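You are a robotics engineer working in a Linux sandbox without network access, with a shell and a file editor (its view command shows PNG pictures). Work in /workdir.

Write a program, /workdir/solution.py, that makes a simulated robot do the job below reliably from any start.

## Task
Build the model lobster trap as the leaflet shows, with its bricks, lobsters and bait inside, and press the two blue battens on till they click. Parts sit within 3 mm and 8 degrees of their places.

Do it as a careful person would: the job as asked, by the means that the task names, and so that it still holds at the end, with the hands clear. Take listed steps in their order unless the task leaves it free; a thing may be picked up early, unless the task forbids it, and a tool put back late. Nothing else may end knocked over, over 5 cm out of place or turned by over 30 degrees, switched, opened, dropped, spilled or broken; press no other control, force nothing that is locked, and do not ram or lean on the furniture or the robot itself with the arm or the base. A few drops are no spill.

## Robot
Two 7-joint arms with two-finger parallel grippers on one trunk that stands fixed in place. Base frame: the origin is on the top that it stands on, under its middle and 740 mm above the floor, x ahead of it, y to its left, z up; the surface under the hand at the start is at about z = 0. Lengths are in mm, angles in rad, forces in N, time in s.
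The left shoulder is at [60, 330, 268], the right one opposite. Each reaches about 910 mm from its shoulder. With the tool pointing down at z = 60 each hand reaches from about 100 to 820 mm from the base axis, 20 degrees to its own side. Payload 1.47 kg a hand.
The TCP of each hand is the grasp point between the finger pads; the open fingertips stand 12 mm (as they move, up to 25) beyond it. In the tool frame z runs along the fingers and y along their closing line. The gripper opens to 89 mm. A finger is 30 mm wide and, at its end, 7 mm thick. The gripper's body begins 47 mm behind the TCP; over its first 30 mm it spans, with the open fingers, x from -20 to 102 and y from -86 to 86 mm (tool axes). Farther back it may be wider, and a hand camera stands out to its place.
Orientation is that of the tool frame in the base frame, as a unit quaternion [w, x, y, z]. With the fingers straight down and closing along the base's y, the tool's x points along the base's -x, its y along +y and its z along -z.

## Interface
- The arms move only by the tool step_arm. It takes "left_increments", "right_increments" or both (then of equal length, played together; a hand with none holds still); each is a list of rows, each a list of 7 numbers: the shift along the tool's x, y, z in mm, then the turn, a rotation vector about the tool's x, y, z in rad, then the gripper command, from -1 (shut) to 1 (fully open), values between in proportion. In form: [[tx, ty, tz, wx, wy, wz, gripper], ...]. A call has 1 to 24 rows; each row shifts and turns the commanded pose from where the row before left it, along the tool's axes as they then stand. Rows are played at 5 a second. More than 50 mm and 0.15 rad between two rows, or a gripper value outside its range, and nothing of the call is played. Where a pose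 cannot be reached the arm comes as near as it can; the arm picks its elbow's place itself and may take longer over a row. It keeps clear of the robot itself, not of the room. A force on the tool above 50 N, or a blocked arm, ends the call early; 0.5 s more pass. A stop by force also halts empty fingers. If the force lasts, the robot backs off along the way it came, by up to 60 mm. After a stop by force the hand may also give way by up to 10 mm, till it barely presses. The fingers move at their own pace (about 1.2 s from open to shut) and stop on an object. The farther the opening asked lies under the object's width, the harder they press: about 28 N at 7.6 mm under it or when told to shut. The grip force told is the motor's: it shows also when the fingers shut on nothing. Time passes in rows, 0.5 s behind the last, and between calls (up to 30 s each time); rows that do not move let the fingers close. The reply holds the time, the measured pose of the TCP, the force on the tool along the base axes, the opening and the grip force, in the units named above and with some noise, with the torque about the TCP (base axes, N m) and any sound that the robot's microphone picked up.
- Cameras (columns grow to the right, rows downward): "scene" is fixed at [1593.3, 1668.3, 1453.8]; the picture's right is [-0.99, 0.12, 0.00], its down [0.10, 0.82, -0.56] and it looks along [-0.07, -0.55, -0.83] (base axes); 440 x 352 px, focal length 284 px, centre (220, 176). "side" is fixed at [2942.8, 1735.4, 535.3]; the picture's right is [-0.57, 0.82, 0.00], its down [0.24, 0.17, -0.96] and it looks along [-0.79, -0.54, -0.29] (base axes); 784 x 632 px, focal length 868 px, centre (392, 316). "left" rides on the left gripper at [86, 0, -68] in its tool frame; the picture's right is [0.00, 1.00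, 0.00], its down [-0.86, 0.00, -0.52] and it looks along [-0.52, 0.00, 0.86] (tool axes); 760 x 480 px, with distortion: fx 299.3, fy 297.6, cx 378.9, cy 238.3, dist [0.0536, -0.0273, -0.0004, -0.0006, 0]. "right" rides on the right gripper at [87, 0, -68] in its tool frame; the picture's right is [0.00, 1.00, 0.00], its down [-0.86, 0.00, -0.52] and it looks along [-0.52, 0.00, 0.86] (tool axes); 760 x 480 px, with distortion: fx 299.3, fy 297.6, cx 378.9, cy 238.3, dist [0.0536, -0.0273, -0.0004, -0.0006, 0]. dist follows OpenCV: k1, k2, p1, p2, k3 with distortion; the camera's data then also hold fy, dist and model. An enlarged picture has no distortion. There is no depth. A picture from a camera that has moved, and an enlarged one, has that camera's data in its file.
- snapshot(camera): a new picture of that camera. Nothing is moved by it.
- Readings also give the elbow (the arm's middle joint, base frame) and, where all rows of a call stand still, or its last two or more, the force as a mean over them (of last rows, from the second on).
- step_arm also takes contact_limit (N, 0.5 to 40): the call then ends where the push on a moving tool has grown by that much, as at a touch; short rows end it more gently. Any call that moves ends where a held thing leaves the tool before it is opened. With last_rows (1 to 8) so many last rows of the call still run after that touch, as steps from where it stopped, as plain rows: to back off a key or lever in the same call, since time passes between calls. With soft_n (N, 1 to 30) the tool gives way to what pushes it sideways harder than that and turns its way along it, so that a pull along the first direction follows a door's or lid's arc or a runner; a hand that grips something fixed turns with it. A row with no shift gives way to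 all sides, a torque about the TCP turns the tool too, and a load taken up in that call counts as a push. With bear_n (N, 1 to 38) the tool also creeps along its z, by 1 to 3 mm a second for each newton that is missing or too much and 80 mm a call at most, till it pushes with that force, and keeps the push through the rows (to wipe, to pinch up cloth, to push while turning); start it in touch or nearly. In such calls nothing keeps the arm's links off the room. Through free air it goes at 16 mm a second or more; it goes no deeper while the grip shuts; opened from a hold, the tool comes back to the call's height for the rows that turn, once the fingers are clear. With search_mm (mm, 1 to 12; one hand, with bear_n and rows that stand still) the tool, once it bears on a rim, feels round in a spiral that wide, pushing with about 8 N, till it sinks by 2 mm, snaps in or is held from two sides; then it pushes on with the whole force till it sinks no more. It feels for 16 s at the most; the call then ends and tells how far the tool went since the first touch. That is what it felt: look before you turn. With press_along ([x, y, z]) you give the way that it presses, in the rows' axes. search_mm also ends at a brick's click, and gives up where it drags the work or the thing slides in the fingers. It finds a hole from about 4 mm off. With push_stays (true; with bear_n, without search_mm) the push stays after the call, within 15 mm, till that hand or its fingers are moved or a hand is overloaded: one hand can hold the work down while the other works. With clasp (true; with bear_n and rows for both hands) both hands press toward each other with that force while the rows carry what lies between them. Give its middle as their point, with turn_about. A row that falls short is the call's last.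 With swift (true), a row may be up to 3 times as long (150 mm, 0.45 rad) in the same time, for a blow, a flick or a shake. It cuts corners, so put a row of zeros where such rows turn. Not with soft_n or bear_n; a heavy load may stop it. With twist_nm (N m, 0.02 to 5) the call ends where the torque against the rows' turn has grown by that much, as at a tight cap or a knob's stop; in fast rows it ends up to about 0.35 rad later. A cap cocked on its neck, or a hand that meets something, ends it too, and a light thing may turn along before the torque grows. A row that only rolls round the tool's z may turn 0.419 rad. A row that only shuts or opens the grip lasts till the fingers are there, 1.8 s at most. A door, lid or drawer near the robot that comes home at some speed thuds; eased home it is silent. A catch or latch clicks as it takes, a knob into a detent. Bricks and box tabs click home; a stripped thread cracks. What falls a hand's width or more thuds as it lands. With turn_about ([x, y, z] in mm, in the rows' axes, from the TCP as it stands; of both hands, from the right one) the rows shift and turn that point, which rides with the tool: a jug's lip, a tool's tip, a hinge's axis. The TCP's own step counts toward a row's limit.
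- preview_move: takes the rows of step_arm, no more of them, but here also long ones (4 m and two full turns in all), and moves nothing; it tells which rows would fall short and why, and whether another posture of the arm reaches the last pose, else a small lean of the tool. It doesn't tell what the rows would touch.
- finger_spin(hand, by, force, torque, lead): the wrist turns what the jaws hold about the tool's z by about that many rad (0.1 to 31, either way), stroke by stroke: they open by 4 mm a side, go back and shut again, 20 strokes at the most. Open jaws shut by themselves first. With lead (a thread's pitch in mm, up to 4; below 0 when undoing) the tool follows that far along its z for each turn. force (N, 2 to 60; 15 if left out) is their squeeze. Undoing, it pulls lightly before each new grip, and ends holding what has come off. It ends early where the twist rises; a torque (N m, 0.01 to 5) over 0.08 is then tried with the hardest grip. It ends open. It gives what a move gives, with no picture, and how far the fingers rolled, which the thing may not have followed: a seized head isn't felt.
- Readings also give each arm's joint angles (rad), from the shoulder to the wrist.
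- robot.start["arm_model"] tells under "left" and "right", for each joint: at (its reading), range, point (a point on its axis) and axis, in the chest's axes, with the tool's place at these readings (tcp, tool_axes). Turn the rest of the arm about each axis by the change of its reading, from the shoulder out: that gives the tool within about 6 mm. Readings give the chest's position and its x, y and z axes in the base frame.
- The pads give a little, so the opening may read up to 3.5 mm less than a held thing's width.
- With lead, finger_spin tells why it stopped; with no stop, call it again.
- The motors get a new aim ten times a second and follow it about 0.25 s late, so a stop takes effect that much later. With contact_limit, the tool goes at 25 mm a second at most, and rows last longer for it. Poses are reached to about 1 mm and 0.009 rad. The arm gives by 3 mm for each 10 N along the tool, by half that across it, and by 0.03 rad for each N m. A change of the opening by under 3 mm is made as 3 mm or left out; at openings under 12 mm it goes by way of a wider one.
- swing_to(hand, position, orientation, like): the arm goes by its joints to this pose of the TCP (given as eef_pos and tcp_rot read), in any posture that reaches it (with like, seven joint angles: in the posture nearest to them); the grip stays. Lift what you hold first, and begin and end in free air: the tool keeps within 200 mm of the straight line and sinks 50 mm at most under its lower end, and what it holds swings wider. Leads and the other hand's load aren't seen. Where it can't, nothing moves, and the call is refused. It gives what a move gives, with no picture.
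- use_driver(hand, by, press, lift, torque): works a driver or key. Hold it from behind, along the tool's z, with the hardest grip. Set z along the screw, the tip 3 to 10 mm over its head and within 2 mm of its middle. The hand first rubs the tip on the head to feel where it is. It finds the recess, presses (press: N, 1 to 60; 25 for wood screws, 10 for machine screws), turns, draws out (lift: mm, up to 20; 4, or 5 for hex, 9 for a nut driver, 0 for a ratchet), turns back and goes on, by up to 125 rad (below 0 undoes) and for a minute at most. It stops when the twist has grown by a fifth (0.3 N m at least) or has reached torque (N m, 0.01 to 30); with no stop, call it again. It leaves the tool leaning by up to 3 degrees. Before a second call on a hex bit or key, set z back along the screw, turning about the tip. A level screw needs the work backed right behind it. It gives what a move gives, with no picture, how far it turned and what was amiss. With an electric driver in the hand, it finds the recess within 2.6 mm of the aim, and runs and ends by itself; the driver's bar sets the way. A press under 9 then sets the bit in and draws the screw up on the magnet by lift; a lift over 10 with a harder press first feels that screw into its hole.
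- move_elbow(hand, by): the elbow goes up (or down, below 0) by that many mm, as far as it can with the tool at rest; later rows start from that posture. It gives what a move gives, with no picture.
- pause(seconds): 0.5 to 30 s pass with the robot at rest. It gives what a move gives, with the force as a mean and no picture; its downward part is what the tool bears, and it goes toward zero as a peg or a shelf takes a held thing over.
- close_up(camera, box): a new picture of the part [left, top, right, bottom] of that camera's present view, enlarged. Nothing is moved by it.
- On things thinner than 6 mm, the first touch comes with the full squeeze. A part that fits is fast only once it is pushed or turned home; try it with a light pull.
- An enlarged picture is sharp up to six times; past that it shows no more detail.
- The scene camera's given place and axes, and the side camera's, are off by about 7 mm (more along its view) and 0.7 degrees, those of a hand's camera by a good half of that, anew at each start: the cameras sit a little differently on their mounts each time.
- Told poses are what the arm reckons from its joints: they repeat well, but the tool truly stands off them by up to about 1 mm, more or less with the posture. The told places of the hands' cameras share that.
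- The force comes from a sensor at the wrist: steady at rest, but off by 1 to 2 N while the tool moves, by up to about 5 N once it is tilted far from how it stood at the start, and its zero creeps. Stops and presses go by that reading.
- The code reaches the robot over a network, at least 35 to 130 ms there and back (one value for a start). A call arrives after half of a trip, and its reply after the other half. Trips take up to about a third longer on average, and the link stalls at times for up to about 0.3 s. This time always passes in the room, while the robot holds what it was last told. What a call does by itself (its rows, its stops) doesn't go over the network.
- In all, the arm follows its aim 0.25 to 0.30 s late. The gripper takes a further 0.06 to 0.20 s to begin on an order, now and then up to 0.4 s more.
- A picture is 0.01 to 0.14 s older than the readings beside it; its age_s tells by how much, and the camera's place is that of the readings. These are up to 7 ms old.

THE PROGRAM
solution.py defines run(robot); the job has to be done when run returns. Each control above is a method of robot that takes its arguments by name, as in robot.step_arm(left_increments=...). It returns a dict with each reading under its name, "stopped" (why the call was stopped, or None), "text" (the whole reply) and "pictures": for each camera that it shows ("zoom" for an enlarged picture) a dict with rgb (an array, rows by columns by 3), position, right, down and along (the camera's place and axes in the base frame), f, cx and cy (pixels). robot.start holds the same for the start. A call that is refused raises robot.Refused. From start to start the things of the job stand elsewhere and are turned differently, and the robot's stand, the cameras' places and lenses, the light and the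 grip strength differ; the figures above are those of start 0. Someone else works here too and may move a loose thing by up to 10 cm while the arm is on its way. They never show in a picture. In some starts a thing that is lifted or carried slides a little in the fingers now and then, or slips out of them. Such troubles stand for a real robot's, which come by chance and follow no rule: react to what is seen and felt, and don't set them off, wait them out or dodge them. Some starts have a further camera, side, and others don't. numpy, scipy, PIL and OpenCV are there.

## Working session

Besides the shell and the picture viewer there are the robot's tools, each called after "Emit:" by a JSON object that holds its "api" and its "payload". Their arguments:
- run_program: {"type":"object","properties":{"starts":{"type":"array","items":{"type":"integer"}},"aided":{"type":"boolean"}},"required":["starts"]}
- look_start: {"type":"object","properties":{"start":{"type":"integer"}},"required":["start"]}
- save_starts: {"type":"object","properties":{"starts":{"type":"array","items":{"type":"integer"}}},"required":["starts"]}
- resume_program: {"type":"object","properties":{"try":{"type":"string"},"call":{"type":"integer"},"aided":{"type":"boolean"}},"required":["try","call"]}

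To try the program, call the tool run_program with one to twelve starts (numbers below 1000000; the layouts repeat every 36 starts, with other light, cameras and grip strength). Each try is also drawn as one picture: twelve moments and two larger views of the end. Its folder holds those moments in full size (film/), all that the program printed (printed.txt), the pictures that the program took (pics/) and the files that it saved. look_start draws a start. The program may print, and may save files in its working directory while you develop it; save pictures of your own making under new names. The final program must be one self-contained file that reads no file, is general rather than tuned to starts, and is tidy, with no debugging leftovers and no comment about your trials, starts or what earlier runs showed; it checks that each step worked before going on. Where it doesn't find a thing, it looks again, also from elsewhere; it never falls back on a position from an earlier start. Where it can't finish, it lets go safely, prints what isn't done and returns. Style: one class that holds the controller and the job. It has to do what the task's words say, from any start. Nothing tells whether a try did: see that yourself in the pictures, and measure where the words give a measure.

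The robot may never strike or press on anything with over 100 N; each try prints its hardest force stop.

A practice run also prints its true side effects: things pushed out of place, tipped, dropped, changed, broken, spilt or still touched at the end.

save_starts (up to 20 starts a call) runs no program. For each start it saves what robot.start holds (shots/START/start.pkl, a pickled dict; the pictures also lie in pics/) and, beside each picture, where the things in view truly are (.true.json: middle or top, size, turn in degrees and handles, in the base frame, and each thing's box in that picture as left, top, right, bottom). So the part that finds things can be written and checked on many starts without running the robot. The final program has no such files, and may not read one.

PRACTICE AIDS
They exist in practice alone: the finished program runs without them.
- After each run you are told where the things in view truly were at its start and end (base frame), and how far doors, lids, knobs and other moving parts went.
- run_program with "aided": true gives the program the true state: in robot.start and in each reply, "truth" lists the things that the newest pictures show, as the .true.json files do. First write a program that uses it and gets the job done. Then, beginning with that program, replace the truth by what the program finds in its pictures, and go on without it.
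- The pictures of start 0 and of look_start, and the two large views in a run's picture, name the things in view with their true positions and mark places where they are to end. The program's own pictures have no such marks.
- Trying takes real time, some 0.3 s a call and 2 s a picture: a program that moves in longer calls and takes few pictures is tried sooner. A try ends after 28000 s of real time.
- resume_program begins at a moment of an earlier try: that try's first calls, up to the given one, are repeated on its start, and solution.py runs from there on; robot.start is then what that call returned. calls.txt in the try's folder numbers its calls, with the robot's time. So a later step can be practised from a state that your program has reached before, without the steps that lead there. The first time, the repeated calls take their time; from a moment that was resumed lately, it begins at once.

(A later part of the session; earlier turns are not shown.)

View /workdir/v/a.png

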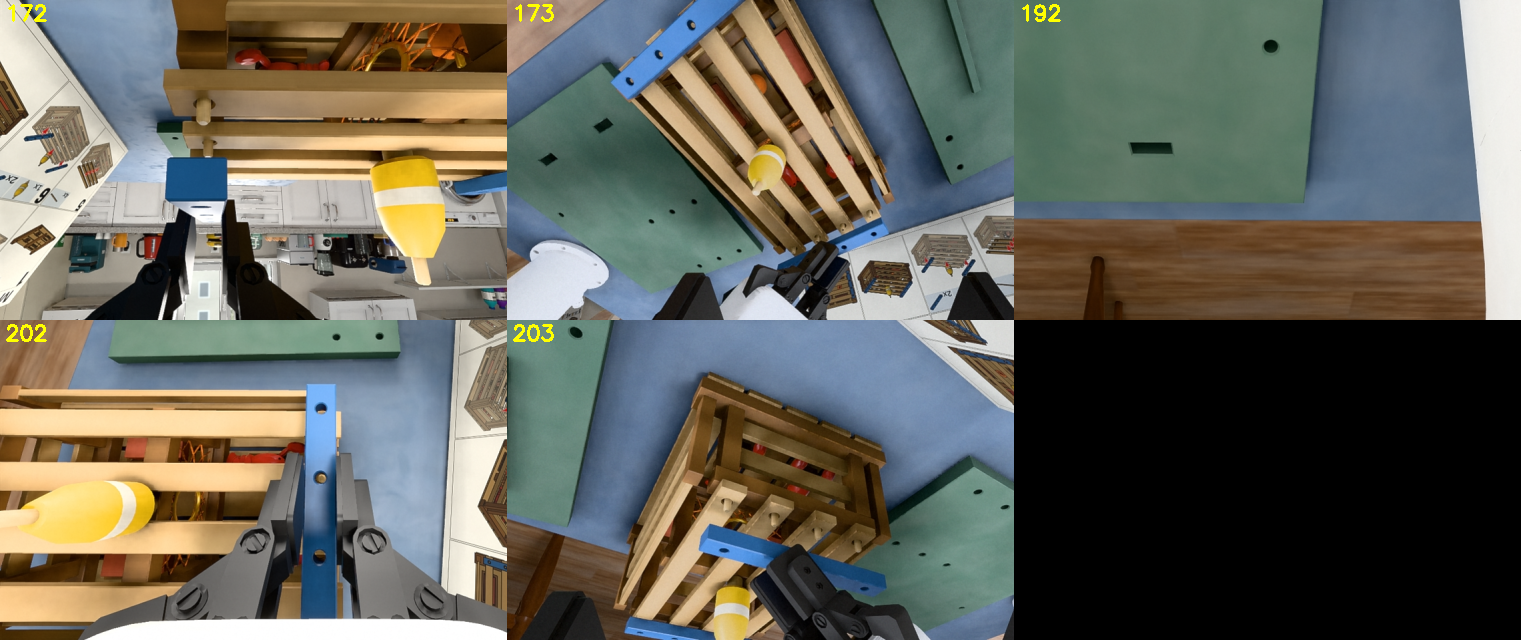

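```bash
cd /workdir && grep -n "SETBACK\|out of reach" runs/050_start383/log.txt runs/046_start347/log.txt | cut -c1-250; ls -d runs/* | awk -F'_start' '{ if ($2%36==3 || $2%36==23) print $0, $2%36}'; grep -n "def fit_load" -A26 src/f_job.py; grep -n "def grade" -A5 src/*.py; grep -n "^SEEN" src/*.py; sed -n 770,925p src/f_job.py
```

```text
runs/050_start383/log.txt:120:62 185 70 516      SETBACK swing_to was refused: it found no way there; nothing moved
runs/050_start383/log.txt:245:136 335 80 756    SETBACK the brick isn't where it was
runs/046_start347/log.txt:90:64 186 68 508      SETBACK swing_to was refused: it found no way there; nothing moved
runs/004_start3 3
runs/009_start3 3
runs/013_start23 23
runs/013_start3 3
runs/014_start23 23
runs/014_start3 3
runs/015_start23 23
runs/015_start3 3
runs/016_start23 23
runs/017_start23 23
runs/019_start23 23
runs/019_start3 3
runs/023_start39 3
runs/023_start59 23
runs/024_start75 3
runs/033_start183 3
runs/034_start219 3
runs/034_start239 23
runs/036_start275 23
runs/036_start291 3
runs/039_start275 23
runs/043_start311 23
runs/044_start327 3
runs/046_start347 23
runs/047_start2019 3
runs/050_start383 23
runs/051_start3027 3
runs/052_start3027 3
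runs/053_start3027 3
runs/053_start399 3
runs/054_start3027 3
runs/055_start3027 3
runs/056_start3027 3
runs/057_start3027 3
runs/058_start3027 3
runs/059_start419 23
runs/059_start435 3
runs/059_start455 23
runs/059_start471 3
960:    def fit_load(self, views):
961-        """Measures how the part sits between the fingers, and tells whether the views show it."""
962-        load, tool = self.load, self.tool(self.load.hand)
963-        sort, screens, best = load.thing.sort, self.screens(tool[:3, 3]), None
964-        for slide, aside in ((0.7, 0.9), (4, 1.2), (12, 8)):
965-            if best is None or slide < 10 or grade(best) < SURE:
966-                sigma = held_doubt(sort, tool, load.pose, slide, aside)
967-                fit = fit_pose(sort.shape, tool @ load.pose, views, screens, sigma)
968-                best = fit if best is None or grade(fit) > grade(best) + 0.04 else best
969-        if grade(best) > SEEN:
970-            load.pose = invert(tool) @ best.pose
971-        return grade(best) > SEEN
972-
973-    def link_views(self, views):
974-        """Fits the trap in the views of both hands. Gives the move that makes them agree, and the trap's pose."""
975-        second = self.fit_trap(views[1:], 4, self.floor.pose)
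976-        first = self.fit_trap(views[:1], 2, second.pose)
977-        if min(first.share, second.share) < 0.3:
978-            raise Setback("the trap isn't where it was")
979-        link = first.pose @ invert(second.pose)
980-        views[1].pose = link @ views[1].pose
981-        self.move_floor(first.pose)
982-        return link, first.pose
983-
984-    def release(self):
985-        load, self.load = self.load, None
986-        load.thing.pose = self.tool(load.hand) @ load.pose
src/d_sight.py:411:def grade(fit):
src/d_sight.py-412-    return fit.share + 0.4 * min(fit.tint, 1.5 * fit.share)
src/d_sight.py-413-
src/d_sight.py-414-
src/d_sight.py-415-def best_rival(sort, fit, views, others):
src/d_sight.py-416-    """Also tries the poses that look much like a fit: a block slid or rolled, another part the other way up."""
                return None
            gone.append(part)
        return gone

    # ------------------------------------------------------------ taking a part

    def seize(self, thing, plan, check):
        """Goes down onto the planned hold, with a last check of the part's place on the way, and shuts the fingers."""
        hand, above = plan.hand, standoff_of(thing, plan)

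        def approach(distance, step=5.0):
            return self.feel_to(hand, backed(thing.pose @ plan.flip @ plan.hold, distance), step)

        if not approach(above):
            raise Setback(f"something is in the way to the {thing.sort.name}")
        check()
        if not (approach(above - 6) and approach(0, 3.5)):
            raise Setback(f"the fingers don't get round the {thing.sort.name}")
        self.set_fingers(hand, 0)
        gap = self.readings[hand + "_finger_gap"]
        if not max(plan.width - 5, 2) < gap < plan.width + 2.5:
            self.set_fingers(hand, plan.opening)
            raise Setback(f"the fingers didn't get hold of the {thing.sort.name}")
        thing.stray = True
        self.load = Record(hand=hand, thing=thing, pose=invert(plan.hold), gap=gap, width=plan.width,
                           origin=self.tool(hand) @ invert(plan.hold), seat=None, goal=None, tries=0)

    def way_out(self, thing, plan):
        """The least level shift after which a part can be lifted without catching on the fitted ones."""
        middle, shifts = middle_of(thing), np.vstack([circle(radius, 12) for radius in (0, 4, 8, 13, 20, 30)])
        ground = relief([(each.sort.shape, each.pose) for each in self.fitted()], middle, 170, 1.5, 3)
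        caught = (headroom(ground, apply(thing.pose, thing.sort.skin)[:, None, None] + shifts[:, None]) < -19).mean(0)
        grounds = grounds_at(self.bodies(thing), middle)
        free, _ = hand_room(grounds, plan.width, plan.tool[:3, :3], plan.tool[:3, 3] + shifts)
        return shifts[np.argmin(caught + np.linalg.norm(shifts, axis=1) / np.where(free, 3000, 1))]

    def pick(self, thing, plan, watched):
        """Takes a part up. If its goal is to be watched, the other hand goes there first."""
        hand, planned, self.focus = plan.hand, thing.pose, middle_of(thing)
        close = self.touches_trap(thing)
        aside, self.jostled = self.way_out(thing, plan) * close, self.jostled or close

        def check(shift=1.5):
            if not self.refit(thing, [self.look(hand, corners_of(thing, 25))], shift) or \
                    pose_gap(thing.sort, thing.pose, planned) > 8:
                raise Setback(f"the {thing.sort.name} isn't where it was")

        with self.trying(plan.tool):
            self.opening[hand] = plan.opening
            self.hover(hand, plan.tool, standoff_of(thing, plan))
            if watched:
                with suppress(NoWay):
                    self.watch(other(hand), thing.sort, plan.goal, plan.hold)
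            check(3)
            self.seize(thing, plan, check)
        if aside.any():
            self.feel_to(hand, shifted(self.tool(hand), aside + Z * 3), 2.5, 4)
        self.rise(hand)

    def hand_over(self, first, second):
        """Passes the carried part to the other hand."""
        load, thing, form = self.load, self.load.thing, self.load.thing.sort.shape

        def check():
            sigma = doubt(thing.pose, 1.5, 1.5, 0.01, 0.01, form.middle)
            fit = fit_pose(form, thing.pose, [self.look(second.hand, corners_of(thing, 25))], [], sigma)
            thing.pose = fit.pose if grade(fit) > SEEN else thing.pose

        with self.trying(second.tool):
            self.travel(first.hand, first.goal @ invert(load.pose))
            self.opening[second.hand] = second.opening
            self.travel(second.hand, backed(second.tool, 120), low=second.tool)
            thing.pose = self.tool(first.hand) @ load.pose
            if not self.fit_load([self.look(each, corners_of(thing, 25)) for each in HANDS]):
                raise Setback(f"the {thing.sort.name} isn't to be seen in the hand")
            thing.pose = self.tool(first.hand) @ load.pose
            second.flip = invert(first.goal) @ second.tool @ invert(second.hold)
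            self.seize(thing, second, check)
        self.load.origin = self.free_spots(thing, second.goal[:3, :3], self.table_room(thing), [second.hand])[0][0]
        self.set_fingers(first.hand, slack_opening(first.width))
        self.feel_to(first.hand, self.aim[first.hand] @ pose(-Z * 100))

    def lay_down(self, thing, plan):
        """Takes a part up, lays it on the table as planned, and looks how it has come to lie."""
        self.pick(thing, plan, False)
        self.set_down(plan.goal)
        self.review(self.focus, thing.sort.shape.radius + 90)

    def clear_away(self, thing):
        """Lays a part that is in the way, or hard to get at, on the table."""
        aloft = self.stance(thing, shifted(self.floor.pose @ thing.sort.seats[0], Z * CRUISE), firm_holds(thing.sort))
        laying = self.detour(thing, self.stance(thing, thing.pose), aloft)
        if not laying:
            raise Setback(f"one {thing.sort.name} is in the way and can't be taken off")
        self.set_seat(thing, None)
        self.lay_down(thing, laying[0])

    def shove(self, hand, push, force):
        """Pushes a body along with the shut fingertips, and gives the shift that it has probably made."""
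        self.jostled, way = True, unit(push.shift)
        with self.trying(push.tool):
            self.park(other(hand))
            self.set_fingers(hand, 0)
            self.hover(hand, push.tool)
            if not (self.feel_to(hand, shifted(push.tool, Z * 20)) and self.feel_to(hand, push.tool, 2.5, 5)):
                raise Setback("the fingertips don't get down behind a part")
        if not self.feel_to(hand, shifted(push.tool, stroke_of(push)), force=force):
            self.shunned.append(push.tool)
        gone = (self.tool(hand) - push.tool)[:3, 3] @ way
        self.feel_to(hand, shifted(self.tool(hand), -way * min(gone, push.lead + 3)))
        self.rise(hand)
        return way * max(gone - push.lead, 0)

    def make_room(self, thing, goal):
        """Takes away what crowds a part's goal; or gets the part, which the fingers can't get at, into the open."""
        parts = self.hindrances(thing, goal, firm_holds(thing.sort))
        if parts == []:
            if push := self.shoving(thing):
                return self.review(self.focus + self.shove(*push, 5) / 2)
            if push := self.widening(thing):
                shift = self.shove(*push, 14)
                self.pushed += shift
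                self.move_floor(shifted(self.floor.pose, shift))
                return self.review((self.focus + middle_of(self.floor)) / 2)
            parts = self.hindrances(thing, thing.pose)
            parts = parts and parts + [thing]
        if not parts:
            raise Setback(f"the fingers can't get at the {thing.sort.name} or its seat")
        for each in parts:
            self.clear_away(each)

    def fetch(self, sort, seat):
        """Gets a part of a sort into a hand, held so that it can go into the seat; or makes a move toward that."""
        goal = self.floor.pose @ seat
        thing, plans, final = self.choose(sort, goal) or (self.loose(sort.name)[0], None, False)
        self.focus = middle_of(thing)
        if not plans or self.lying_over(thing, goal):
            self.make_room(thing, goal)
        elif final:
            self.pick(thing, plans[0], len(plans) == 1)
            for first, second in pairwise(plans):
                self.hand_over(first, second)
            self.load.seat, self.load.goal = seat, invert(self.floor.pose) @ plans[-1].goal
        else:
            self.lay_down(thing, plans[0])

    # ------------------------------------------------------------ setting a part down

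    def faces(self, hand, point):
        """Whether a hand's camera has a point well in view."""
        x, y, z = apply(invert(self.aim[hand] @ CAMERA), point)
        return abs(x) < 0.4 * z and -0.3 * z < y < 0.22 * z and z < 600 and self.gap(hand) > 80

    def watch(self, hand, sort, goal, hold):
        """Puts a hand's camera where it tells most about a part that the other hand holds over its goal.
        Tells whether there is such a place."""
```

```bash
cd /workdir && awk '$1>=414 && $1<=475' runs/050_start383/log.txt | grep -v "#" | cut -c1-170; sed -n 920,960p src/f_job.py
```

```text
414 862 125 1625    > step l 10  [465.4  12.3 225.5] e [ 0.1  0.1 -0.8] F [ 0.5 -0.5 -0.1] g 34.8 q3 0.53 q7 1.22 L401 
414 862 125 1625  confirm left  [  0.   0. 102.]
416 862 126 1627  DONE buoy
416 862 126 1627  STATE 416 rss 313
416 862 126 1627  search batten
416 862 126 1627  fetch batten [-115.    0.  112.]
416 862 127 1629   plan right 2.7 16 26 [155.34 177.2   25.53] z [ 0.09 -0.09 -0.99] to [533.59  96.11 117.  ] z [-0. -0. -1.] True
416 862 127 1629   pick   True
416 862 127 1629    park left False 
416 862 127 1629     swing left [-20. 790. 490.]
417 867 127 1634      > step l 9  [465.4  12.8 357.4] e [ 0.5 -0.3  0.1] F [ 0.2 -0.6 -0.5] g 34.8 q3 0.53 q7 1.36 L402 
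418 868 127 1635      > step l 2  [465.3  12.8 357.3] e [ 0.5 -0.4  0.2] F [ 0.2 -0.7 -0.3] g 34.8 q3 0.53 q7 1.36 L402 
419 872 127 1638      > swin l 0  [-19.2 789.5 490.4] e [ 188.5 -868.5 -256.6] F [ 0.  -0.4 -0.5] g 34.8 q3 -0.04 q7 1.40 L446 
420 876 127 1642    > step r 13  [150.5 181.2 157.6] e [0.6 1.4 0.7] F [0.4 0.  0. ] g 25.6 q3 0.43 q7 -2.33 L53 
420 876 127 1642    watch left batten [533.59  96.11 122.  ] [ -0.     0.   -16.99]
422 880 128 1648    > step r 19 8 [152.6 179.9  63.5] e [-0.8 -0.5  1.4] F [ 0.1 -0.3  0.2] g 25.6 q3 0.40 q7 -2.25 L45 
424 881 128 1650    > step r 1 8 [151.8 178.9  59.5] e [ 0.1  0.  -0.7] F [0.1 0.  0.7] g 25.6 q3 0.40 q7 -2.25 L44 
425 883 128 1652    > step r 4 8 [153.1 177.2  47.1] e [ 0.4 -0.6  0.3] F [0.1 0.3 0.5] g 25.6 q3 0.39 q7 -2.24 L43 
426 884 128 1655    > step r 1  [153.1 177.4  47.5] e [ 0.2 -0.5 -0.2] F [-0.1  0.6  1.2] g 16.1 q3 0.39 q7 -2.24 L43 
427 887 128 1663    > step r 11  [152.7 177.7 167.5] e [0.3 0.  0. ] F [0.3 0.2 0.2] g 16.1 q3 0.47 q7 -2.34 L53 
427 887 128 1663  insert
428 891 128 1671   > step r 16  [533.5  95.6 165.2] e [-0.3 -0.5  1.5] F [0.3 0.1 0.4] g 16.1 q3 0.08 q7 -1.70 L29 
428 891 128 1671   watch left batten [533.59  96.11 122.  ] [ -0.     0.   -16.99]
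429 897 128 1684    > step l 24  [618.  241.1 267.9] e [0.9 0.6 0.3] F [ 0.5 -0.7 -0.2] g 88.8 q3 0.91 q7 1.31 L424 
430 898 128 1686    > step l 2  [618.3 241.3 268.2] e [ 1.2  0.8 -0. ] F [ 0.3 -0.6  0. ] g 88.8 q3 0.91 q7 1.32 L424 
431 900 128 1688    > move l 0 27.79204286190395 [618.5 241.3 268.6] e [ 1.1  0.9 -0.5] F [ 0.4 -0.3 -0.1] g 88.8 q3 0.56 q7 1.19 L412 
434 902 128 1694   > step r 3 8 [533.5  97.9 154.6] e [0.5 0.5 0.1] F [0.6 0.3 0.1] g 16.1 q3 0.08 q7 -1.69 L28 
436 902 129 1697   lower [533.42  97.3  139.6 ] False
437 903 129 1700    > step r 3 8 [533.9  97.2 149. ] e [-0.4  0.2  0.1] F [0.2 0.1 0.3] g 16.1 q3 0.07 q7 -1.68 L27 
438 905 129 1710    > step r 5 6 [533.6  97.5 141.2] e [-0.   0.3 -3.1] F [0.2 0.1 1.3] g 16.1 q3 0.08 q7 -1.69 L27 stopped in row 5 (right hand): TOUCH
438 905 129 1710   release
439 906 129 1716    > step r 1  [533.6  97.5 141. ] e [-0.  -0.   0.2] F [-0.1  0.3  0.2] g 20.4 q3 0.08 q7 -1.69 L27 
440 908 129 1718    > step r 6  [533.2  97.5 164.8] e [ 0.3 -0.3  0.3] F [0.4 0.2 0. ] g 20.4 q3 0.08 q7 -1.69 L29 
440 908 129 1718  confirm right  [-115.    0.  112.]
442 908 129 1721  press 
443 910 129 1722   > step r 1  [533.2  97.4 164.5] e [-0.1 -0.1  0.3] F [0.5 0.4 0. ] g 0.0 q3 0.08 q7 -1.69 L29 
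444 912 129 1725   > step r 6  [534.   96.7 164.5] e [-0.1 -0.2 -0.2] F [0.4 0.1 0.3] g 0.0 q3 0.08 q7 -1.69 L29 
445 913 129 1726   > step r 3 8 [534.3  96.7 152.7] e [-0.4  0.   0.2] F [ 0.3 -0.1  0.4] g 0.0 q3 0.08 q7 -1.69 L28 
446 915 129 1733   > step r 10 6 [534.8  97.7 149.1] e [ -0.1   1.1 -15.2] F [0.1 0.1 1.1] g 0.0 q3 0.09 q7 -1.69 L28 stopped in row 7 (right hand): TOUCH
447 916 129 1739   > step r 2  [534.3  97.1 148.8] e [-0.1 -0.2 -2.7] F [0.7 0.5 4.3] g 0.0 q3 0.09 q7 -1.69 L28 
448 917 129 1745   > step r 2  [534.5  97.3 148.7] e [-0.1  0.2 -5.6] F [-0.2 -0.3  7.9] g 0.0 q3 0.09 q7 -1.69 L28 
449 918 129 1751   > step r 2  [535.   97.7 148.7] e [-0.3  1.2 -8.6] F [-0.4 -0.9 11.6] g 0.0 q3 0.09 q7 -1.69 L28 
450 919 129 1758   > step r 2  [535.2  97.9 148.6] e [ -0.5   2.1 -11.5] F [-0.6 -1.  14.8] g 0.0 q3 0.09 q7 -1.69 L29 
451 920 129 1764   > step r 2  [535.   97.9 147.8] e [ -0.5   2.7 -13.7] F [-1.2 -1.  17.2] g 0.0 q3 0.09 q7 -1.69 L29 heard: snap
452 922 129 1773   > step r 5  [534.8  97.5 157.4] e [-0.1 -0.4  0.4] F [ 0.   0.1 -0.1] g 0.0 q3 0.09 q7 -1.69 L29 
453 923 129 1774   > step r 3  [534.7  97.5 164.1] e [-0.  -0.5  0.3] F [0.2 0.1 0.1] g 0.0 q3 0.09 q7 -1.69 L29 
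453 923 129 1774  DONE batten
453 923 129 1774  STATE 453 rss 313
453 923 129 1774  search batten
453 923 129 1774  fetch batten [115.   0. 112.]
453 923 131 1775   handover   
453 923 154 1799   detour   
453 923 159 1804   plan right 4.15 16 26 [119.54 212.88  24.69] z [-0.  0. -1.] to [388.15 -80.95 117.  ] z [-0. -0. -1.] True
453 923 159 1804   pick   True
453 923 159 1804    park left False 
453 923 159 1804     swing left [-20. 790. 490.]
454 955 159 1840      > step l 7  [617.9 241.8 345.8] e [ 1.3  0.2 -0.2] F [ 0.3 -0.4  0.1] g 88.8 q3 0.55 q7 1.24 L410 
455 956 159 1842      > step l 2  [617.9 241.8 345.6] e [ 1.4  0.2 -0. ] F [ 0.5 -0.3  0.1] g 88.8 q3 0.55 q7 1.24 L410 
456 960 159 1846      > swin l 0  [-18.3 790.8 489.7] e [ 106.6 -825.  -186.8] F [ 0.8 -0.1 -0.2] g 88.8 q3 -0.10 q7 1.39 L447 
457 964 159 1851    > step r 17  [ 89.9 181.2 163.7] e [-1.3  1.4  0.6] F [0.4 0.2 0.2] g 25.9 q3 0.22 q7 0.77 L60 
457 964 159 1851    watch left batten [388.15 -80.95 122.  ] [ 42.     0.   -15.99]
459 969 160 1857    > step r 20 8 [ 89.2 181.4  63.4] e [-1.4 -0.1  0.9] F [ 0.5 -0.2  0.7] g 25.9 q3 0.15 q7 0.78 L52 
461 970 160 1859    > step r 2 8 [ 90.7 182.9  58.6] e [ 0.7  0.1 -0.3] F [ 0.3 -0.2  0.7] g 25.9 q3 0.15 q7 0.78 L51 
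462 972 160 1861    > step r 4 8 [ 90.4 182.1  45.9] e [-0.1  0.5 -0.2] F [ 0.6 -0.2  0.5] g 25.9 q3 0.14 q7 0.79 L50 
463 973 160 1863    > step r 1  [ 90.4 182.1  46. ] e [-0.1  0.5 -0.3] F [ 0.2 -0.1  0.4] g 16.1 q3 0.14 q7 0.79 L50 
464 976 160 1870    > step r 11  [ 89.1 181.8 166.2] e [-1.2 -0.3 -0.5] F [0.2 0.3 0. ] g 16.1 q3 0.18 q7 0.76 L60 
464 976 160 1870  insert
465 980 160 1880   > step r 17  [ 421.6 -107.6  166. ] e [-0.8  0.6 -0.3] F [ 0.5  0.  -0.1] g 16.1 q3 -0.30 q7 -1.88 L73 
465 980 160 1880   watch left batten [388.15 -80.95 122.  ] [ 42.     0.   -15.99]
465 980 160 1880    swing left [516.06  26.38 346.01] 0.0
466 983 160 1885     > step l 6  [-20.2 789.6 490.5] e [ 0.2 -0.4 -0.5] F [ 0.3 -0.1 -0.3] g 88.8 q3 -0.11 q7 1.39 L446 
467 984 160 1888     > step l 2  [-20.  789.6 490.4] e [ 0.  -0.4 -0.4] F [ 0.4 -0.1 -0.3] g 88.8 q3 -0.10 q7 1.39 L446 
468 988 160 1897     > swin l 0  [516.1  26.7 346.6] e [-537.3 -761.5  146.4] F [ 0.7 -0.2 -0.1] g 88.8 q3 0.01 q7 1.16 L394 
469 991 160 1903    > step l 7  [515.8  26.2 268.7] e [-0.4 -0.  -0.1] F [ 0.1 -0.4 -0.3] g 88.8 q3 0.01 q7 1.11 L394 
472 993 161 1908   > step r 3 8 [ 420.5 -107.6  153.1] e [0.5 0.5 0.4] F [0.1 0.5 0.1] g 16.1 q3 -0.30 q7 -1.89 L72 
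474 993 161 1911   lower [ 420.28 -108.39  138.34] False
475 994 161 1914    > step r 3 8 [ 420.6 -109.   147.9] e [-0.6 -0.3 -0.1] F [0.6 0.1 0.1] g 16.1 q3 -0.30 q7 -1.89 L72 
        x, y, z = apply(invert(self.aim[hand] @ CAMERA), point)
        return abs(x) < 0.4 * z and -0.3 * z < y < 0.22 * z and z < 600 and self.gap(hand) > 80

    def watch(self, hand, sort, goal, hold):
        """Puts a hand's camera where it tells most about a part that the other hand holds over its goal.
        Tells whether there is such a place."""
        worker, point, tool = other(hand), apply(goal, sort.shape.middle), goal @ hold
        stops = [shifted(tool, Z * z) for z in (0, 60, 130)]
        if not self.load:
            raised = shifted(self.aim[worker], Z * 70)
            stops += list(thinned(np.array([raised] + glide(raised, stops[-1], 100)), 6))
        joints = np.vstack([clear_postures(self.arm[worker], np.array(stops), self.tall())[0], self.joints(worker)])
        others = self.balls(worker, joints).reshape(-1, 4)
        tools, joints, room = self.viewpoints(hand, point, (330, 390, 470, 560), (35, 50), others)
        efforts = np.abs(joints - self.joints(hand)).max(1) / 25 + np.maximum(0, 0.5 - room)
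        if self.faces(hand, point) and ball_gap(self.balls(hand, self.joints(hand)[None]), others)[0] > 30:
            tools, efforts = np.concatenate([tools, self.aim[hand][None]]), np.r_[efforts, -0.15]
        if not len(tools):
            return False
        efforts += sum(np.linalg.norm((tools - failed)[:, :3, 3], axis=1) < 100 for failed in self.shunned)
        part, tool = (shifted(each, Z * (sort.entry + 8)) for each in (goal, tool))
        screens = [(hand_shape(self.gap(worker)), tool, 1.5), (CAMERA_SHAPE, tool, 3)] + self.screens(point)
        known = np.linalg.inv(held_doubt(sort, tool, invert(hold), 3, 2))
        known = known.T @ known + insight(sort.shape, part, (tool @ CAMERA)[:3, 3], screens)
        doubts = [level_variance(sort.shape, known + insight(sort.shape, part, eye, screens))
                  for eye in (tools @ CAMERA)[:, :3, 3]]
        best = np.argmin(0.5 * np.log(doubts) + efforts)
        if best < len(joints):
            self.opening[hand] = OPEN
            with self.trying(tools[best]):
                self.travel(hand, tools[best], False)
        return True

    def fit_trap(self, views, shift, start):
        others = self.screens(start[:3, 3], *self.built())
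        if self.load:
            others.append((self.load.thing.sort.shape, self.tool(self.load.hand) @ self.load.pose, 2))
        sigma = doubt(start, shift, min(shift, 1), shift / 200, min(shift, 1) / 300, self.assembly.middle)
        return fit_pose(self.assembly, start, views, others, sigma)

    def fit_load(self, views):
```

```bash
cd /workdir && sed -n 1088,1182p src/f_job.py; cat t81.py; grep -l "out of reach" runs/*/log.txt | tail -20; grep -h "out of reach" runs/0[345]*/log.txt | cut -c1-90 | head -40
```

```text
        self.rise(hand)
        if not self.clicked:
            if force > HARDEST:  # it may lie on its wrong face, so it is taken as upside down from here on
                batten.sort = SIDED_BATTEN
                batten.pose = min(like_poses(KINDS["batten"], batten.pose), key=lambda each: each[2, 2])
            raise Setback("the batten doesn't click")

    # ------------------------------------------------------------ the job

    def secure(self, thing, seat):
        """Takes a part that sits in a seat as fitted, a batten once it is pressed home."""
        if thing.sort.name == "batten" and not self.clicked:
            self.press(thing)
        self.set_seat(thing, seat)
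        self.clicked, self.shunned = False, []

    def advance(self):
        """Makes the next move toward the finished trap."""
        if not self.load:
            for (sort, seat), thing in product(self.open_seats(), self.loose()):
                if thing.sort.name == sort.name and seated(thing.sort, thing.pose, self.floor.pose @ seat):
                    self.secure(thing, seat)
            for sort, seat in self.open_seats()[:1]:
                self.search(sort.name)
                self.fetch(sort, seat)
        if load := self.load:
            self.insert()
            if not (load.thing.sort.name == "batten" and self.clicked):
                self.confirm(load.hand, load.thing, load.seat)
            self.secure(load.thing, load.seat)
        if self.jostled:
            self.review(middle_of(self.floor))
            self.jostled = False

    def clear_hands(self, keep):
        """Brings both hands up; a carried part goes back over where it came from, and down unless it is kept."""
        for hand in sorted(HANDS, key=self.carries):
            self.aim[hand] = self.tool(hand)
            self.rise(hand) if self.carries(hand) else self.retreat(hand)
        if self.load and keep:
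            with suppress(NoWay):
                self.travel(self.load.hand, self.lifted(self.load.hand, self.load.origin @ invert(self.load.pose)))
        elif self.load:
            trouble = self.focus
            self.put_back()
            self.review(self.focus)
            self.focus = trouble

    def recover(self):
        """Clears the hands after a setback and looks at what has come of it."""
        self.jostled = bool(self.fitted())
        self.clear_hands(self.load is not None and self.load.seat is not None and self.load.tries < 3)
        if self.bare_table is not None:
            self.review(self.focus)
        if self.load and self.load.seat is not self.open_seats()[0][1]:
            self.clear_hands(False)

    def persist(self, action, *arguments):
        """Tries an action again and again, with a fresh look after each setback."""
        trouble = None
        for _ in range(ATTEMPTS):
            try:
                if trouble:
                    self.recover()
                return action(*arguments)
            except (Setback, *MISCALCULATIONS) as setback:
                trouble = setback
        raise DeadEnd(str(trouble))

    def stand_back(self):
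        self.clear_hands(False)
        for hand in HANDS:
            self.opening[hand] = OPEN
            self.park(hand)

    def build(self):
        """Does the whole job, or as much of it as can be done, and leaves the hands empty and clear."""
        try:
            self.persist(self.survey)
            for _ in range(MOVES):
                self.persist(self.advance)
                if not self.open_seats():
                    break
            else:
                raise DeadEnd("the parts don't come to lie so that they can be fitted")
        except DeadEnd as reason:
            print(f"Stopped because {reason}. Not fitted: {', '.join(sort.name for sort, _ in self.open_seats())}.")
        try:
            self.persist(self.stand_back)
        except DeadEnd as reason:
            print(f"The hands couldn't be parked because {reason}.")


def run(robot):
    TrapBuilder(robot).build()
"plans at every state of a run"
from rp import *
R=Run(sys.argv[1]); seen=set()
for k in sorted(int(f.split('state')[-1][:-4]) for f in glob.glob(R.dir+'/state*.pkl')):
    b=R.state(k)
    if not b.open_seats(): continue
    sort,seat=b.open_seats()[0]
    if sort.name not in sys.argv[2].split(',') or len(b.open_seats()) in seen or not b.loose(sort.name): continue
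    seen.add(len(b.open_seats())); r=b.choose(sort,b.floor.pose@seat)
    old=next((l.split('plan')[1].split('[')[0] for l in open(R.dir+'/log.txt') if l.startswith('%d '%k) and ' plan ' in l),'')
    print(k,sort.name,'old',old,'new',r and ([(p.hand,round(float(p.cost),2)) for p in r[1]],r[2]),flush=True)
runs/033_start202/log.txt
runs/034_start231/log.txt
runs/034_start238/log.txt
runs/035_start256/log.txt
runs/036_start257/log.txt
runs/039_start292/log.txt
runs/039_start293/log.txt
runs/039_start303/log.txt
runs/039_start309/log.txt
runs/043_start310/log.txt
runs/043_start311/log.txt
runs/043_start314/log.txt
runs/043_start317/log.txt
runs/043_start320/log.txt
runs/044_start332/log.txt
runs/050_start388/log.txt
runs/050_start389/log.txt
runs/053_start3027/log.txt
runs/059_start419/log.txt
runs/059_start455/log.txt
80 212 69 486    > step r 14  [642.4 -91.3 282.5] e [19.8  2.5 60.3] F [-0.2 -0.3 -0.6] g 
407 968 225 1559     > move l 0 95.46615091307638 [437.2 188.  256.9] e [1.  0.3 0.3] F [-
161 375 81 686     > move l 0 93.7642320240189 [471.  158.3 205.4] e [ 0.2 -0.5  0.1] F [-
200 461 79 821    > step l 12  [ 381.9 -228.3  208.4] e [-0.2 -0.5 28.2] F [ 0.1  0.1 -0.7
89 238 61 526    > step r 14  [ 645.  -114.9  290.8] e [16.3  1.6 52.8] F [-0.2 -0.3  0. ]
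80 218 61 501    > step r 14  [642.6 -89.8 280.4] e [20.2  1.3 62.4] F [0.3 0.3 0. ] g 88.
208 514 97 877    > move r 0 127.55491000505282 [270.7 -99.5 336.3] e [0.3 0.9 1.1] F [-0.
118 316 89 623    > step r 14  [643.4 -88.6 278.1] e [20.9  0.5 64.8] F [-0.7 -0.3  0.5] g
768 2473 723 3706     > step r 10  [630.  -93.6 321.1] e [-3.8  1.3 23. ] F [-0.2  0.7  0.
916 2975 864 4323     > step r 10  [ 626.8 -109.5  337.9] e [-0.2  0.5  6.5] F [-0.3  0.6 
995 3241 934 4652     > step r 10  [ 634.9 -100.1  320.9] e [-2.4  0.1 23.4] F [-0.5  1.2 
1016 3318 958 4752      > step r 10  [ 648.5 -117.2  328.2] e [-2.7  1.7 15.9] F [-0.3  0.
1091 3581 1032 5087      > step r 10  [624.3 -96.6 331.9] e [-1.  -0.1 12.5] F [-0.5  1.2 
717 2265 663 3557      > move l 0 21.514177556259483 [160.4 465.6 256.9] e [-0.3  0.8  0.3
720 2270 663 3563      > move l 0 93.55457733797448 [232.5 405.1 256.4] e [0.4 0.7 1. ] F 
722 2272 663 3565      > step l 13  [225.  363.8 256.2] e [-25.2 -45.2  -2.8] F [-0.2  0. 
742 2340 684 3654      > step l 24  [149.2 398.6 205.8] e [-86.1 -43.6  38.6] F [-0.4  0.2
743 2342 684 3655      > step l 5  [132.8 398.9 190. ] e [-103.7  -49.5   51.9] F [-0.1 -0
744 2342 684 3657      > step l 24  [132.9 399.1 196.3] e [-60.  -25.   52.4] F [-0.3  0. 
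745 2343 684 3658      > step l 11  [133.  399.1 196.2] e [-60.  -24.9  52.5] F [-0.3  0.1
746 2344 684 3659    > step l 24  [133.  399.1 196.2] e [-42.5 537.   55.2] F [-0.2  0.   
747 2345 684 3660    > step l 2  [133.  399.1 196.2] e [-42.5 537.   55.2] F [-0.1  0.   0
748 2346 684 3661    > step l 24  [133.  399.1 196.2] e [-591.8 -216.   -30.8] F [-0.2  0.
749 2347 684 3662    > step l 4  [133.  399.1 196.2] e [-591.8 -216.   -30.8] F [-0.2  0. 
750 2348 684 3663    > step l 24  [133.  399.1 196.2] e [ 192.8 -450.4   92. ] F [-0.1  0.
751 2349 684 3664    > step l 11  [133.  399.1 196.2] e [ 192.8 -450.4   92. ] F [-0.1  0.
761 2392 704 3732      > step l 24  [150.8 396.8 206.2] e [-85.2 -41.1  38.4] F [ 0.2  0.2
762 2393 704 3734      > step l 5  [134.4 397.7 191.2] e [-102.5  -47.6   50.9] F [0.1 0.2
763 2394 705 3735      > step l 24  [134.2 397.4 192.3] e [-62.3 -23.3  56. ] F [0.  0.4 0
764 2395 705 3736      > step l 11  [134.1 397.4 192.3] e [-62.3 -23.4  56. ] F [0.  0.3 0
765 2396 705 3737    > step l 24  [134.2 397.4 192.3] e [-42.9 535.   59.1] F [0.  0.3 0.4
766 2397 705 3738    > step l 2  [134.2 397.4 192.3] e [-42.9 535.   59.1] F [0.  0.4 0.2]
767 2398 705 3740    > step l 24  [134.2 397.4 192.3] e [-590.8 -214.8  -26.7] F [0.  0.4 
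768 2399 705 3740    > step l 4  [134.2 397.4 192.3] e [-590.8 -214.8  -26.7] F [0.1 0.4 0
769 2400 705 3742    > step l 24  [134.2 397.4 192.3] e [ 190.7 -448.9   95.7] F [0.1 0.4 
770 2400 705 3743    > step l 11  [134.2 397.4 192.3] e [ 190.7 -448.9   95.7] F [0.1 0.4 
780 2442 725 3803      > step l 24  [149.3 397.6 206.3] e [-86.3 -42.3  38.1] F [0.2 0.2 0
781 2444 725 3805      > step l 5  [133.1 397.9 190.5] e [-103.7  -48.1   51.4] F [0.2 0.1
782 2445 725 3806      > step l 24  [132.9 397.8 191.8] e [-62.3 -24.6  56.6] F [-0.2  0.2
783 2446 725 3807      > step l 11  [132.9 397.8 191.7] e [-62.3 -24.6  56.6] F [-0.2  0.2
```

```bash
cd /workdir && cat t79.py; for r in 052 054 055 056 057 058; do echo == $r; head -c 900 runs/${r}_start3027/printed.txt; done; grep -n "out of reach" -B14 -A8 runs/053_start3027/log.txt | grep -v "#" | cut -c1-220 | head -70
```

```text
"camera's tool place for each picture of a run without a log"
from rp import *
d='runs/'+sys.argv[1]
fs=sorted(glob.glob(d+'/pics/*_zoom.json'),key=lambda f:int(f.split('/')[-1].split('_')[0]))
calls=[l.split() for l in open(d+'/calls.txt') if 'close_up' in l]
print(len(fs),len(calls)); out=[]
for k,(f,c) in enumerate(zip(fs,calls)):
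    j=json.load(open(f)); cam=pose(np.array(j['position']),np.array([j['right'],j['down'],j['along']]).T); t=cam@invert(CAMERA)
    if int(sys.argv[2])<=int(c[0])<=int(sys.argv[3]): out.append('%d:c%s(%d,%d,%d)'%(k,c[0],*t[:3,3]))
print(' '.join(out))
== 052
None
time_s: 198.5
left_eef_pos: [-19.8, 790.3, 490.2]
left_tcp_rot: [0.001, 1.0, 0.002, 0.0]
left_ft_force: [0.2, 0.2, 0.3]
left_wrist_torque: [-0.03, 0.02, -0.01]
left_finger_gap: 88.9
left_gripper_force: 0.0
left_joint angles: [-1.681, 0.145, -0.073, 1.087, 0.01, 1.911, -1.747]
left_elbow: [46.1, 422.9, 550.0]
right_eef_pos: [239.9, 276.0, 141.7]
right_tcp_rot: [-0.001, 0.539, 0.842, 0.0]
right_ft_force: [-0.2, -0.2, 0.1]
right_wrist_torque: [0.03, -0.02, 0.02]
right_finger_gap: 22.0
right_gripper_force: 28.0
right_joint angles: [1.009, 0.663, 0.379, 1.401, -0.253, 1.124, -0.578]
right_elbow: [160.1, -134.0, 468.9]
== 054
time_s: 1098.6
right_eef_pos: [188.8, 224.8, 346.0]
right_tcp_rot: [-0.03, 0.967, -0.218, -0.125]
right_ft_force: [0.0, -0.1, -0.4]
right_wrist_torque: [0.02, 0.03, 0.0]
right_finger_gap: 39.9
right_gripper_force: 0.0
right_joint angles: [1.206, 0.293, 0.038, 1.36, 0.248, 1.459, 1.662]
right_elbow: [106.1, -203.0, 532.9]
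stops so far: 1, the hardest at 89 N
== 055
time_s: 457.3
right_eef_pos: [285.6, 222.1, 152.4]
right_tcp_rot: [-0.001, 0.924, 0.382, 0.0]
right_ft_force: [-0.1, -0.2, -0.4]
right_mean force: [-0.16, -0.26, -0.27]
right_wrist_torque: [0.02, 0.0, 0.01]
right_finger_gap: 65.7
right_gripper_force: 0.1
right_joint angles: [1.147, 0.492, 0.044, 1.599, -0.023, 1.052, 0.412]
right_elbow: [134.0, -160.9, 502.0]
left joints allow a turn about the tool's z of: [5.061, -1.222]
stops so far: 1, the hardest at 89 N
== 056
time_s: 258.9
right_eef_pos: [572.2, -379.5, 259.3]
right_tcp_rot: [-0.061, 0.64, 0.764, 0.049]
right_ft_force: [0.0, 0.1, 0.0]
right_mean force: [-0.24, 0.11, 0.14]
right_wrist_torque: [-0.01, 0.02, 0.0]
right_finger_gap: 88.5
right_gripper_force: 0.1
right_joint angles: [0.08, 0.18, -0.265, 1.731, 0.201, 1.3, -1.99]
right_elbow: [163.0, -334.9, 547.0]
right joints allow a turn about the tool's z of: [5.061, -1.047]
stops so far: 1, the hardest at 89 N
== 057
time_s: 237.9
right_eef_pos: [300.1, -36.9, 45.4]
right_tcp_rot: [0.002, 0.54, 0.841, 0.013]
right_ft_force: [-0.6, -1.3, 2.4]
right_wrist_torque: [0.04, -0.04, 0.0]
right_finger_gap: 22.0
right_gripper_force: 28.0
right_joint angles: [0.562, 0.059, 0.318, 2.602, -0.045, 0.457, -1.082]
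right_elbow: [108.1, -280.0, 557.9]
right joints allow a turn about the tool's z of: [4.189, -1.92]
stops so far: 1, the hardest at 89 N
stopped in row 16 (right hand): the force on the tool passed its limit at 89 N (the readings are from after the stop); the commanded pose is now the measured one
== 058
time_s: 234.1
right_eef_pos: [239.9, 276.0, 142.6]
right_tcp_rot: [-0.001, 0.539, 0.842, 0.0]
right_ft_force: [-0.3, -0.2, -0.4]
right_wrist_torque: [0.04, -0.05, 0.02]
right_finger_gap: 22.0
right_gripper_force: 28.0
right_joint angles: [1.009, 0.663, 0.379, 1.4, -0.253, 1.126, -0.579]
right_elbow: [160.1, -135.0, 468.9]
right hand out of reach, approached as far as the arm can: row 1 (row 1: the arm would meet the other arm; short by 24.0 mm and 0.0 rad)
right joints allow a turn about the tool's z of: [4.014, 0.0]
864-513 1088 156 1705  DONE lath
865-513 1088 156 1705  STATE 513 rss 338
866-513 1088 156 1705  search buoy
867-513 1088 156 1705  fetch buoy [  0.   0. 102.]
868-513 1088 157 1706   plan right 1.89 30 40 [204.82 310.53  51.12] z [-0.19  0.18 -0.97] to [442.69 -25.82 137.  ] z [ 0.2  -0.16 -0.97] True
869-513 1088 157 1706   pick   True
870-513 1088 157 1707    park left False 
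871-513 1088 157 1707     swing left [-20. 790. 490.]
872-514 1093 157 1711      > step l 10  [374.9 -40.4 355. ] e [-0.9 -0.5  0.2] F [0.1 0.7 0.9] g 22.8 q3 0.76 q7 0.21 L320 
873-515 1094 157 1712      > step l 2  [374.9 -40.4 354.9] e [-0.9 -0.5  0.3] F [0.2 0.9 0.9] g 22.8 q3 0.76 q7 0.21 L320 
874-516 1097 157 1715      > swin l 0  [-21.  788.9 490. ] e [-822.2 -405.4 -149.4] F [0.1 1.1 0.9] g 22.8 q3 -0.04 q7 0.34 L462 
875-517 1104 157 1721    > step r 24  [208.3 180.  227. ] e [ 68.5  92.1 -92.3] F [ 0.  -0.2  0.4] g 40.7 q3 0.76 q7 0.79 L49 
876:518 1106 157 1724    > step r 12  [208.6 276.2 173.9] e [ 18.3  22.2 -23.9] F [-0.1 -0.3 -0.2] g 40.7 q3 0.54 q7 1.78 L42 right hand out of reach, approached as far as the arm can: row 7 (row 7: the arm would meet th
877-518 1106 157 1724    SETBACK there is no free way for the arm
878-518 1106 157 1724  recover
879-519 1107 157 1725   > step l 2  [-20.7 789.  490.3] e [-0.   0.1  0. ] F [-0.1  0.6  1. ] g 22.8 q3 -0.04 q7 0.34 L462 
880-520 1108 158 1726   > step r 2  [208.3 276.1 173.3] e [-0.  -0.1  0. ] F [ 0.  -0.2 -0.1] g 40.7 q3 0.54 q7 1.78 L42 
881-520 1108 158 1726   review [204.82 310.53  51.12]
882-520 1108 158 1726    inspect [204.82 310.53  20.  ] 200 3
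883-520 1108 158 1726     park right False 
884-521 1114 158 1732      > step r 24  [ 379.  -520.2  381.9] e [ 0.7  0.8 -1.9] F [ 0.3  0.1 -0.6] g 40.7 q3 -0.30 q7 1.66 L50 
--
894-529 1129 159 1751  STATE 529 rss 338
895-529 1129 159 1751  search buoy
896-529 1129 159 1751  fetch buoy [  0.   0. 102.]
897-529 1129 160 1753   plan right 1.9 30 40 [205.13 310.47  50.77] z [-0.25  0.06 -0.97] to [442.69 -25.82 137.  ] z [ 0.2  -0.16 -0.97] True
898-529 1129 160 1753   pick   True
899-529 1129 160 1753    park left False 
900-529 1129 160 1753     swing left [-20. 790. 490.]
901-530 1133 160 1757      > step l 8  [223.6 219.4 344.3] e [-1.1 -2.7 -0.1] F [-0.1  0.9  0.6] g 88.9 q3 -0.13 q7 -0.75 L447 
902-531 1134 160 1757      > step l 2  [223.6 219.5 344.3] e [-1.2 -2.7 -0.1] F [0.1 0.8 0.6] g 88.9 q3 -0.13 q7 -0.75 L447 
903-532 1138 160 1761      > swin l 0  [-20.1 789.3 489.9] e [-575.2  137.1 -235.8] F [0.3 0.5 0.8] g 88.9 q3 -0.06 q7 -0.71 L462 
904-532 1138 160 1762    swing right [188.07 225.4  355.87] 0.0
905-533 1140 160 1764     > step r 6  [ 378.7 -520.5  382. ] e [ 1.1  0.9 -2. ] F [-0.3 -0.1 -0.4] g 40.7 q3 -0.30 q7 1.66 L50 
906-534 1141 160 1764     > step r 2  [ 378.7 -520.5  382. ] e [ 1.1  0.9 -2. ] F [-0.2  0.  -0.4] g 40.7 q3 -0.30 q7 1.66 L50 
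907-535 1144 160 1768     > swin r 0  [189.4 224.9 356.4] e [-550.   537.7   23.1] F [-0.1  0.4 -0.5] g 40.7 q3 0.03 q7 1.46 L54 
908:536 1147 160 1770    > step r 10  [201.4 282.5 226.9] e [-15.6  28.1 -59. ] F [ 0.  -0.1 -0.5] g 40.7 q3 0.05 q7 1.42 L42 right hand out of reach, approached as far as the arm can: row 6 (row 6: the arm would meet th
909-536 1147 160 1770    SETBACK there is no free way for the arm
910-536 1147 160 1770  recover
911-537 1148 161 1771   > step l 2  [-20.1 789.3 489.9] e [0. 0. 0.] F [0.  0.6 1. ] g 88.9 q3 -0.06 q7 -0.71 L462 
912-538 1149 161 1772   > step r 2  [201.6 282.5 226.9] e [0. 0. 0.] F [ 0.1 -0.2 -0.5] g 40.7 q3 0.05 q7 1.42 L42 
913-538 1149 161 1772   review [205.13 310.47  50.77]
914-538 1149 161 1772    inspect [205.13 310.47  20.  ] 200 3
915-538 1149 161 1772     park right False 
916-539 1154 161 1778      > step r 24  [ 378.6 -520.2  380.8] e [ 0.9  1.1 -0.8] F [-0.2 -0.3 -0.2] g 40.7 q3 -0.74 q7 1.91 L80 
```

```bash
cd /workdir && grep -H "out of reach" runs/04[3-9]*/log.txt runs/050*/log.txt | grep -v "> move" | cut -c1-290
```

```text
runs/043_start311/log.txt:669 1583 241 2481     > step l 12  [468.4   6.6 340.1] e [ 7.8 -0.3 15.8] F [-0.9 -1.4 -0.4] g 34.8 q3 0.42 q7 0.62 L365 left hand out of reach, approached as far as the arm can: row 10 (row 10: the arm is stretched; short by 7.0 mm and 0.0 rad)
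runs/043_start317/log.txt:274 636 123 1091    > step r 12  [ 620.8 -119.2  294.5] e [15.7  0.1 49.2] F [-0.2  0.2  0.5] g 25.9 q3 0.23 q7 0.74 L17 right hand out of reach, approached as far as the arm can: row 9 (row 9: the arm is stretched; short by 16.0 mm and 0.0 rad)
runs/043_start320/log.txt:433 970 148 1522     > step r 10  [650.6  36.  322.9] e [-4.9  1.1 21. ] F [-0.3  0.3 -0.7] g 88.5 q3 0.76 q7 -0.02 L4 right hand out of reach, approached as far as the arm can: row 8 (row 8: the arm is stretched; short by 8.0 mm and 0.0 rad) | the right upper arm
runs/050_start388/log.txt:171 401 81 826   > step l 19  [436.5 -85.1 172.3] e [-3.8 -1.9  0.3] F [ 0.2 -0.2 -0.5] g 23.9 q3 0.30 q7 -0.61 L71 left hand out of reach, approached as far as the arm can: row 16 (row 16: the arm would meet the other arm; short by 4.0 mm and 0.0 rad)
```

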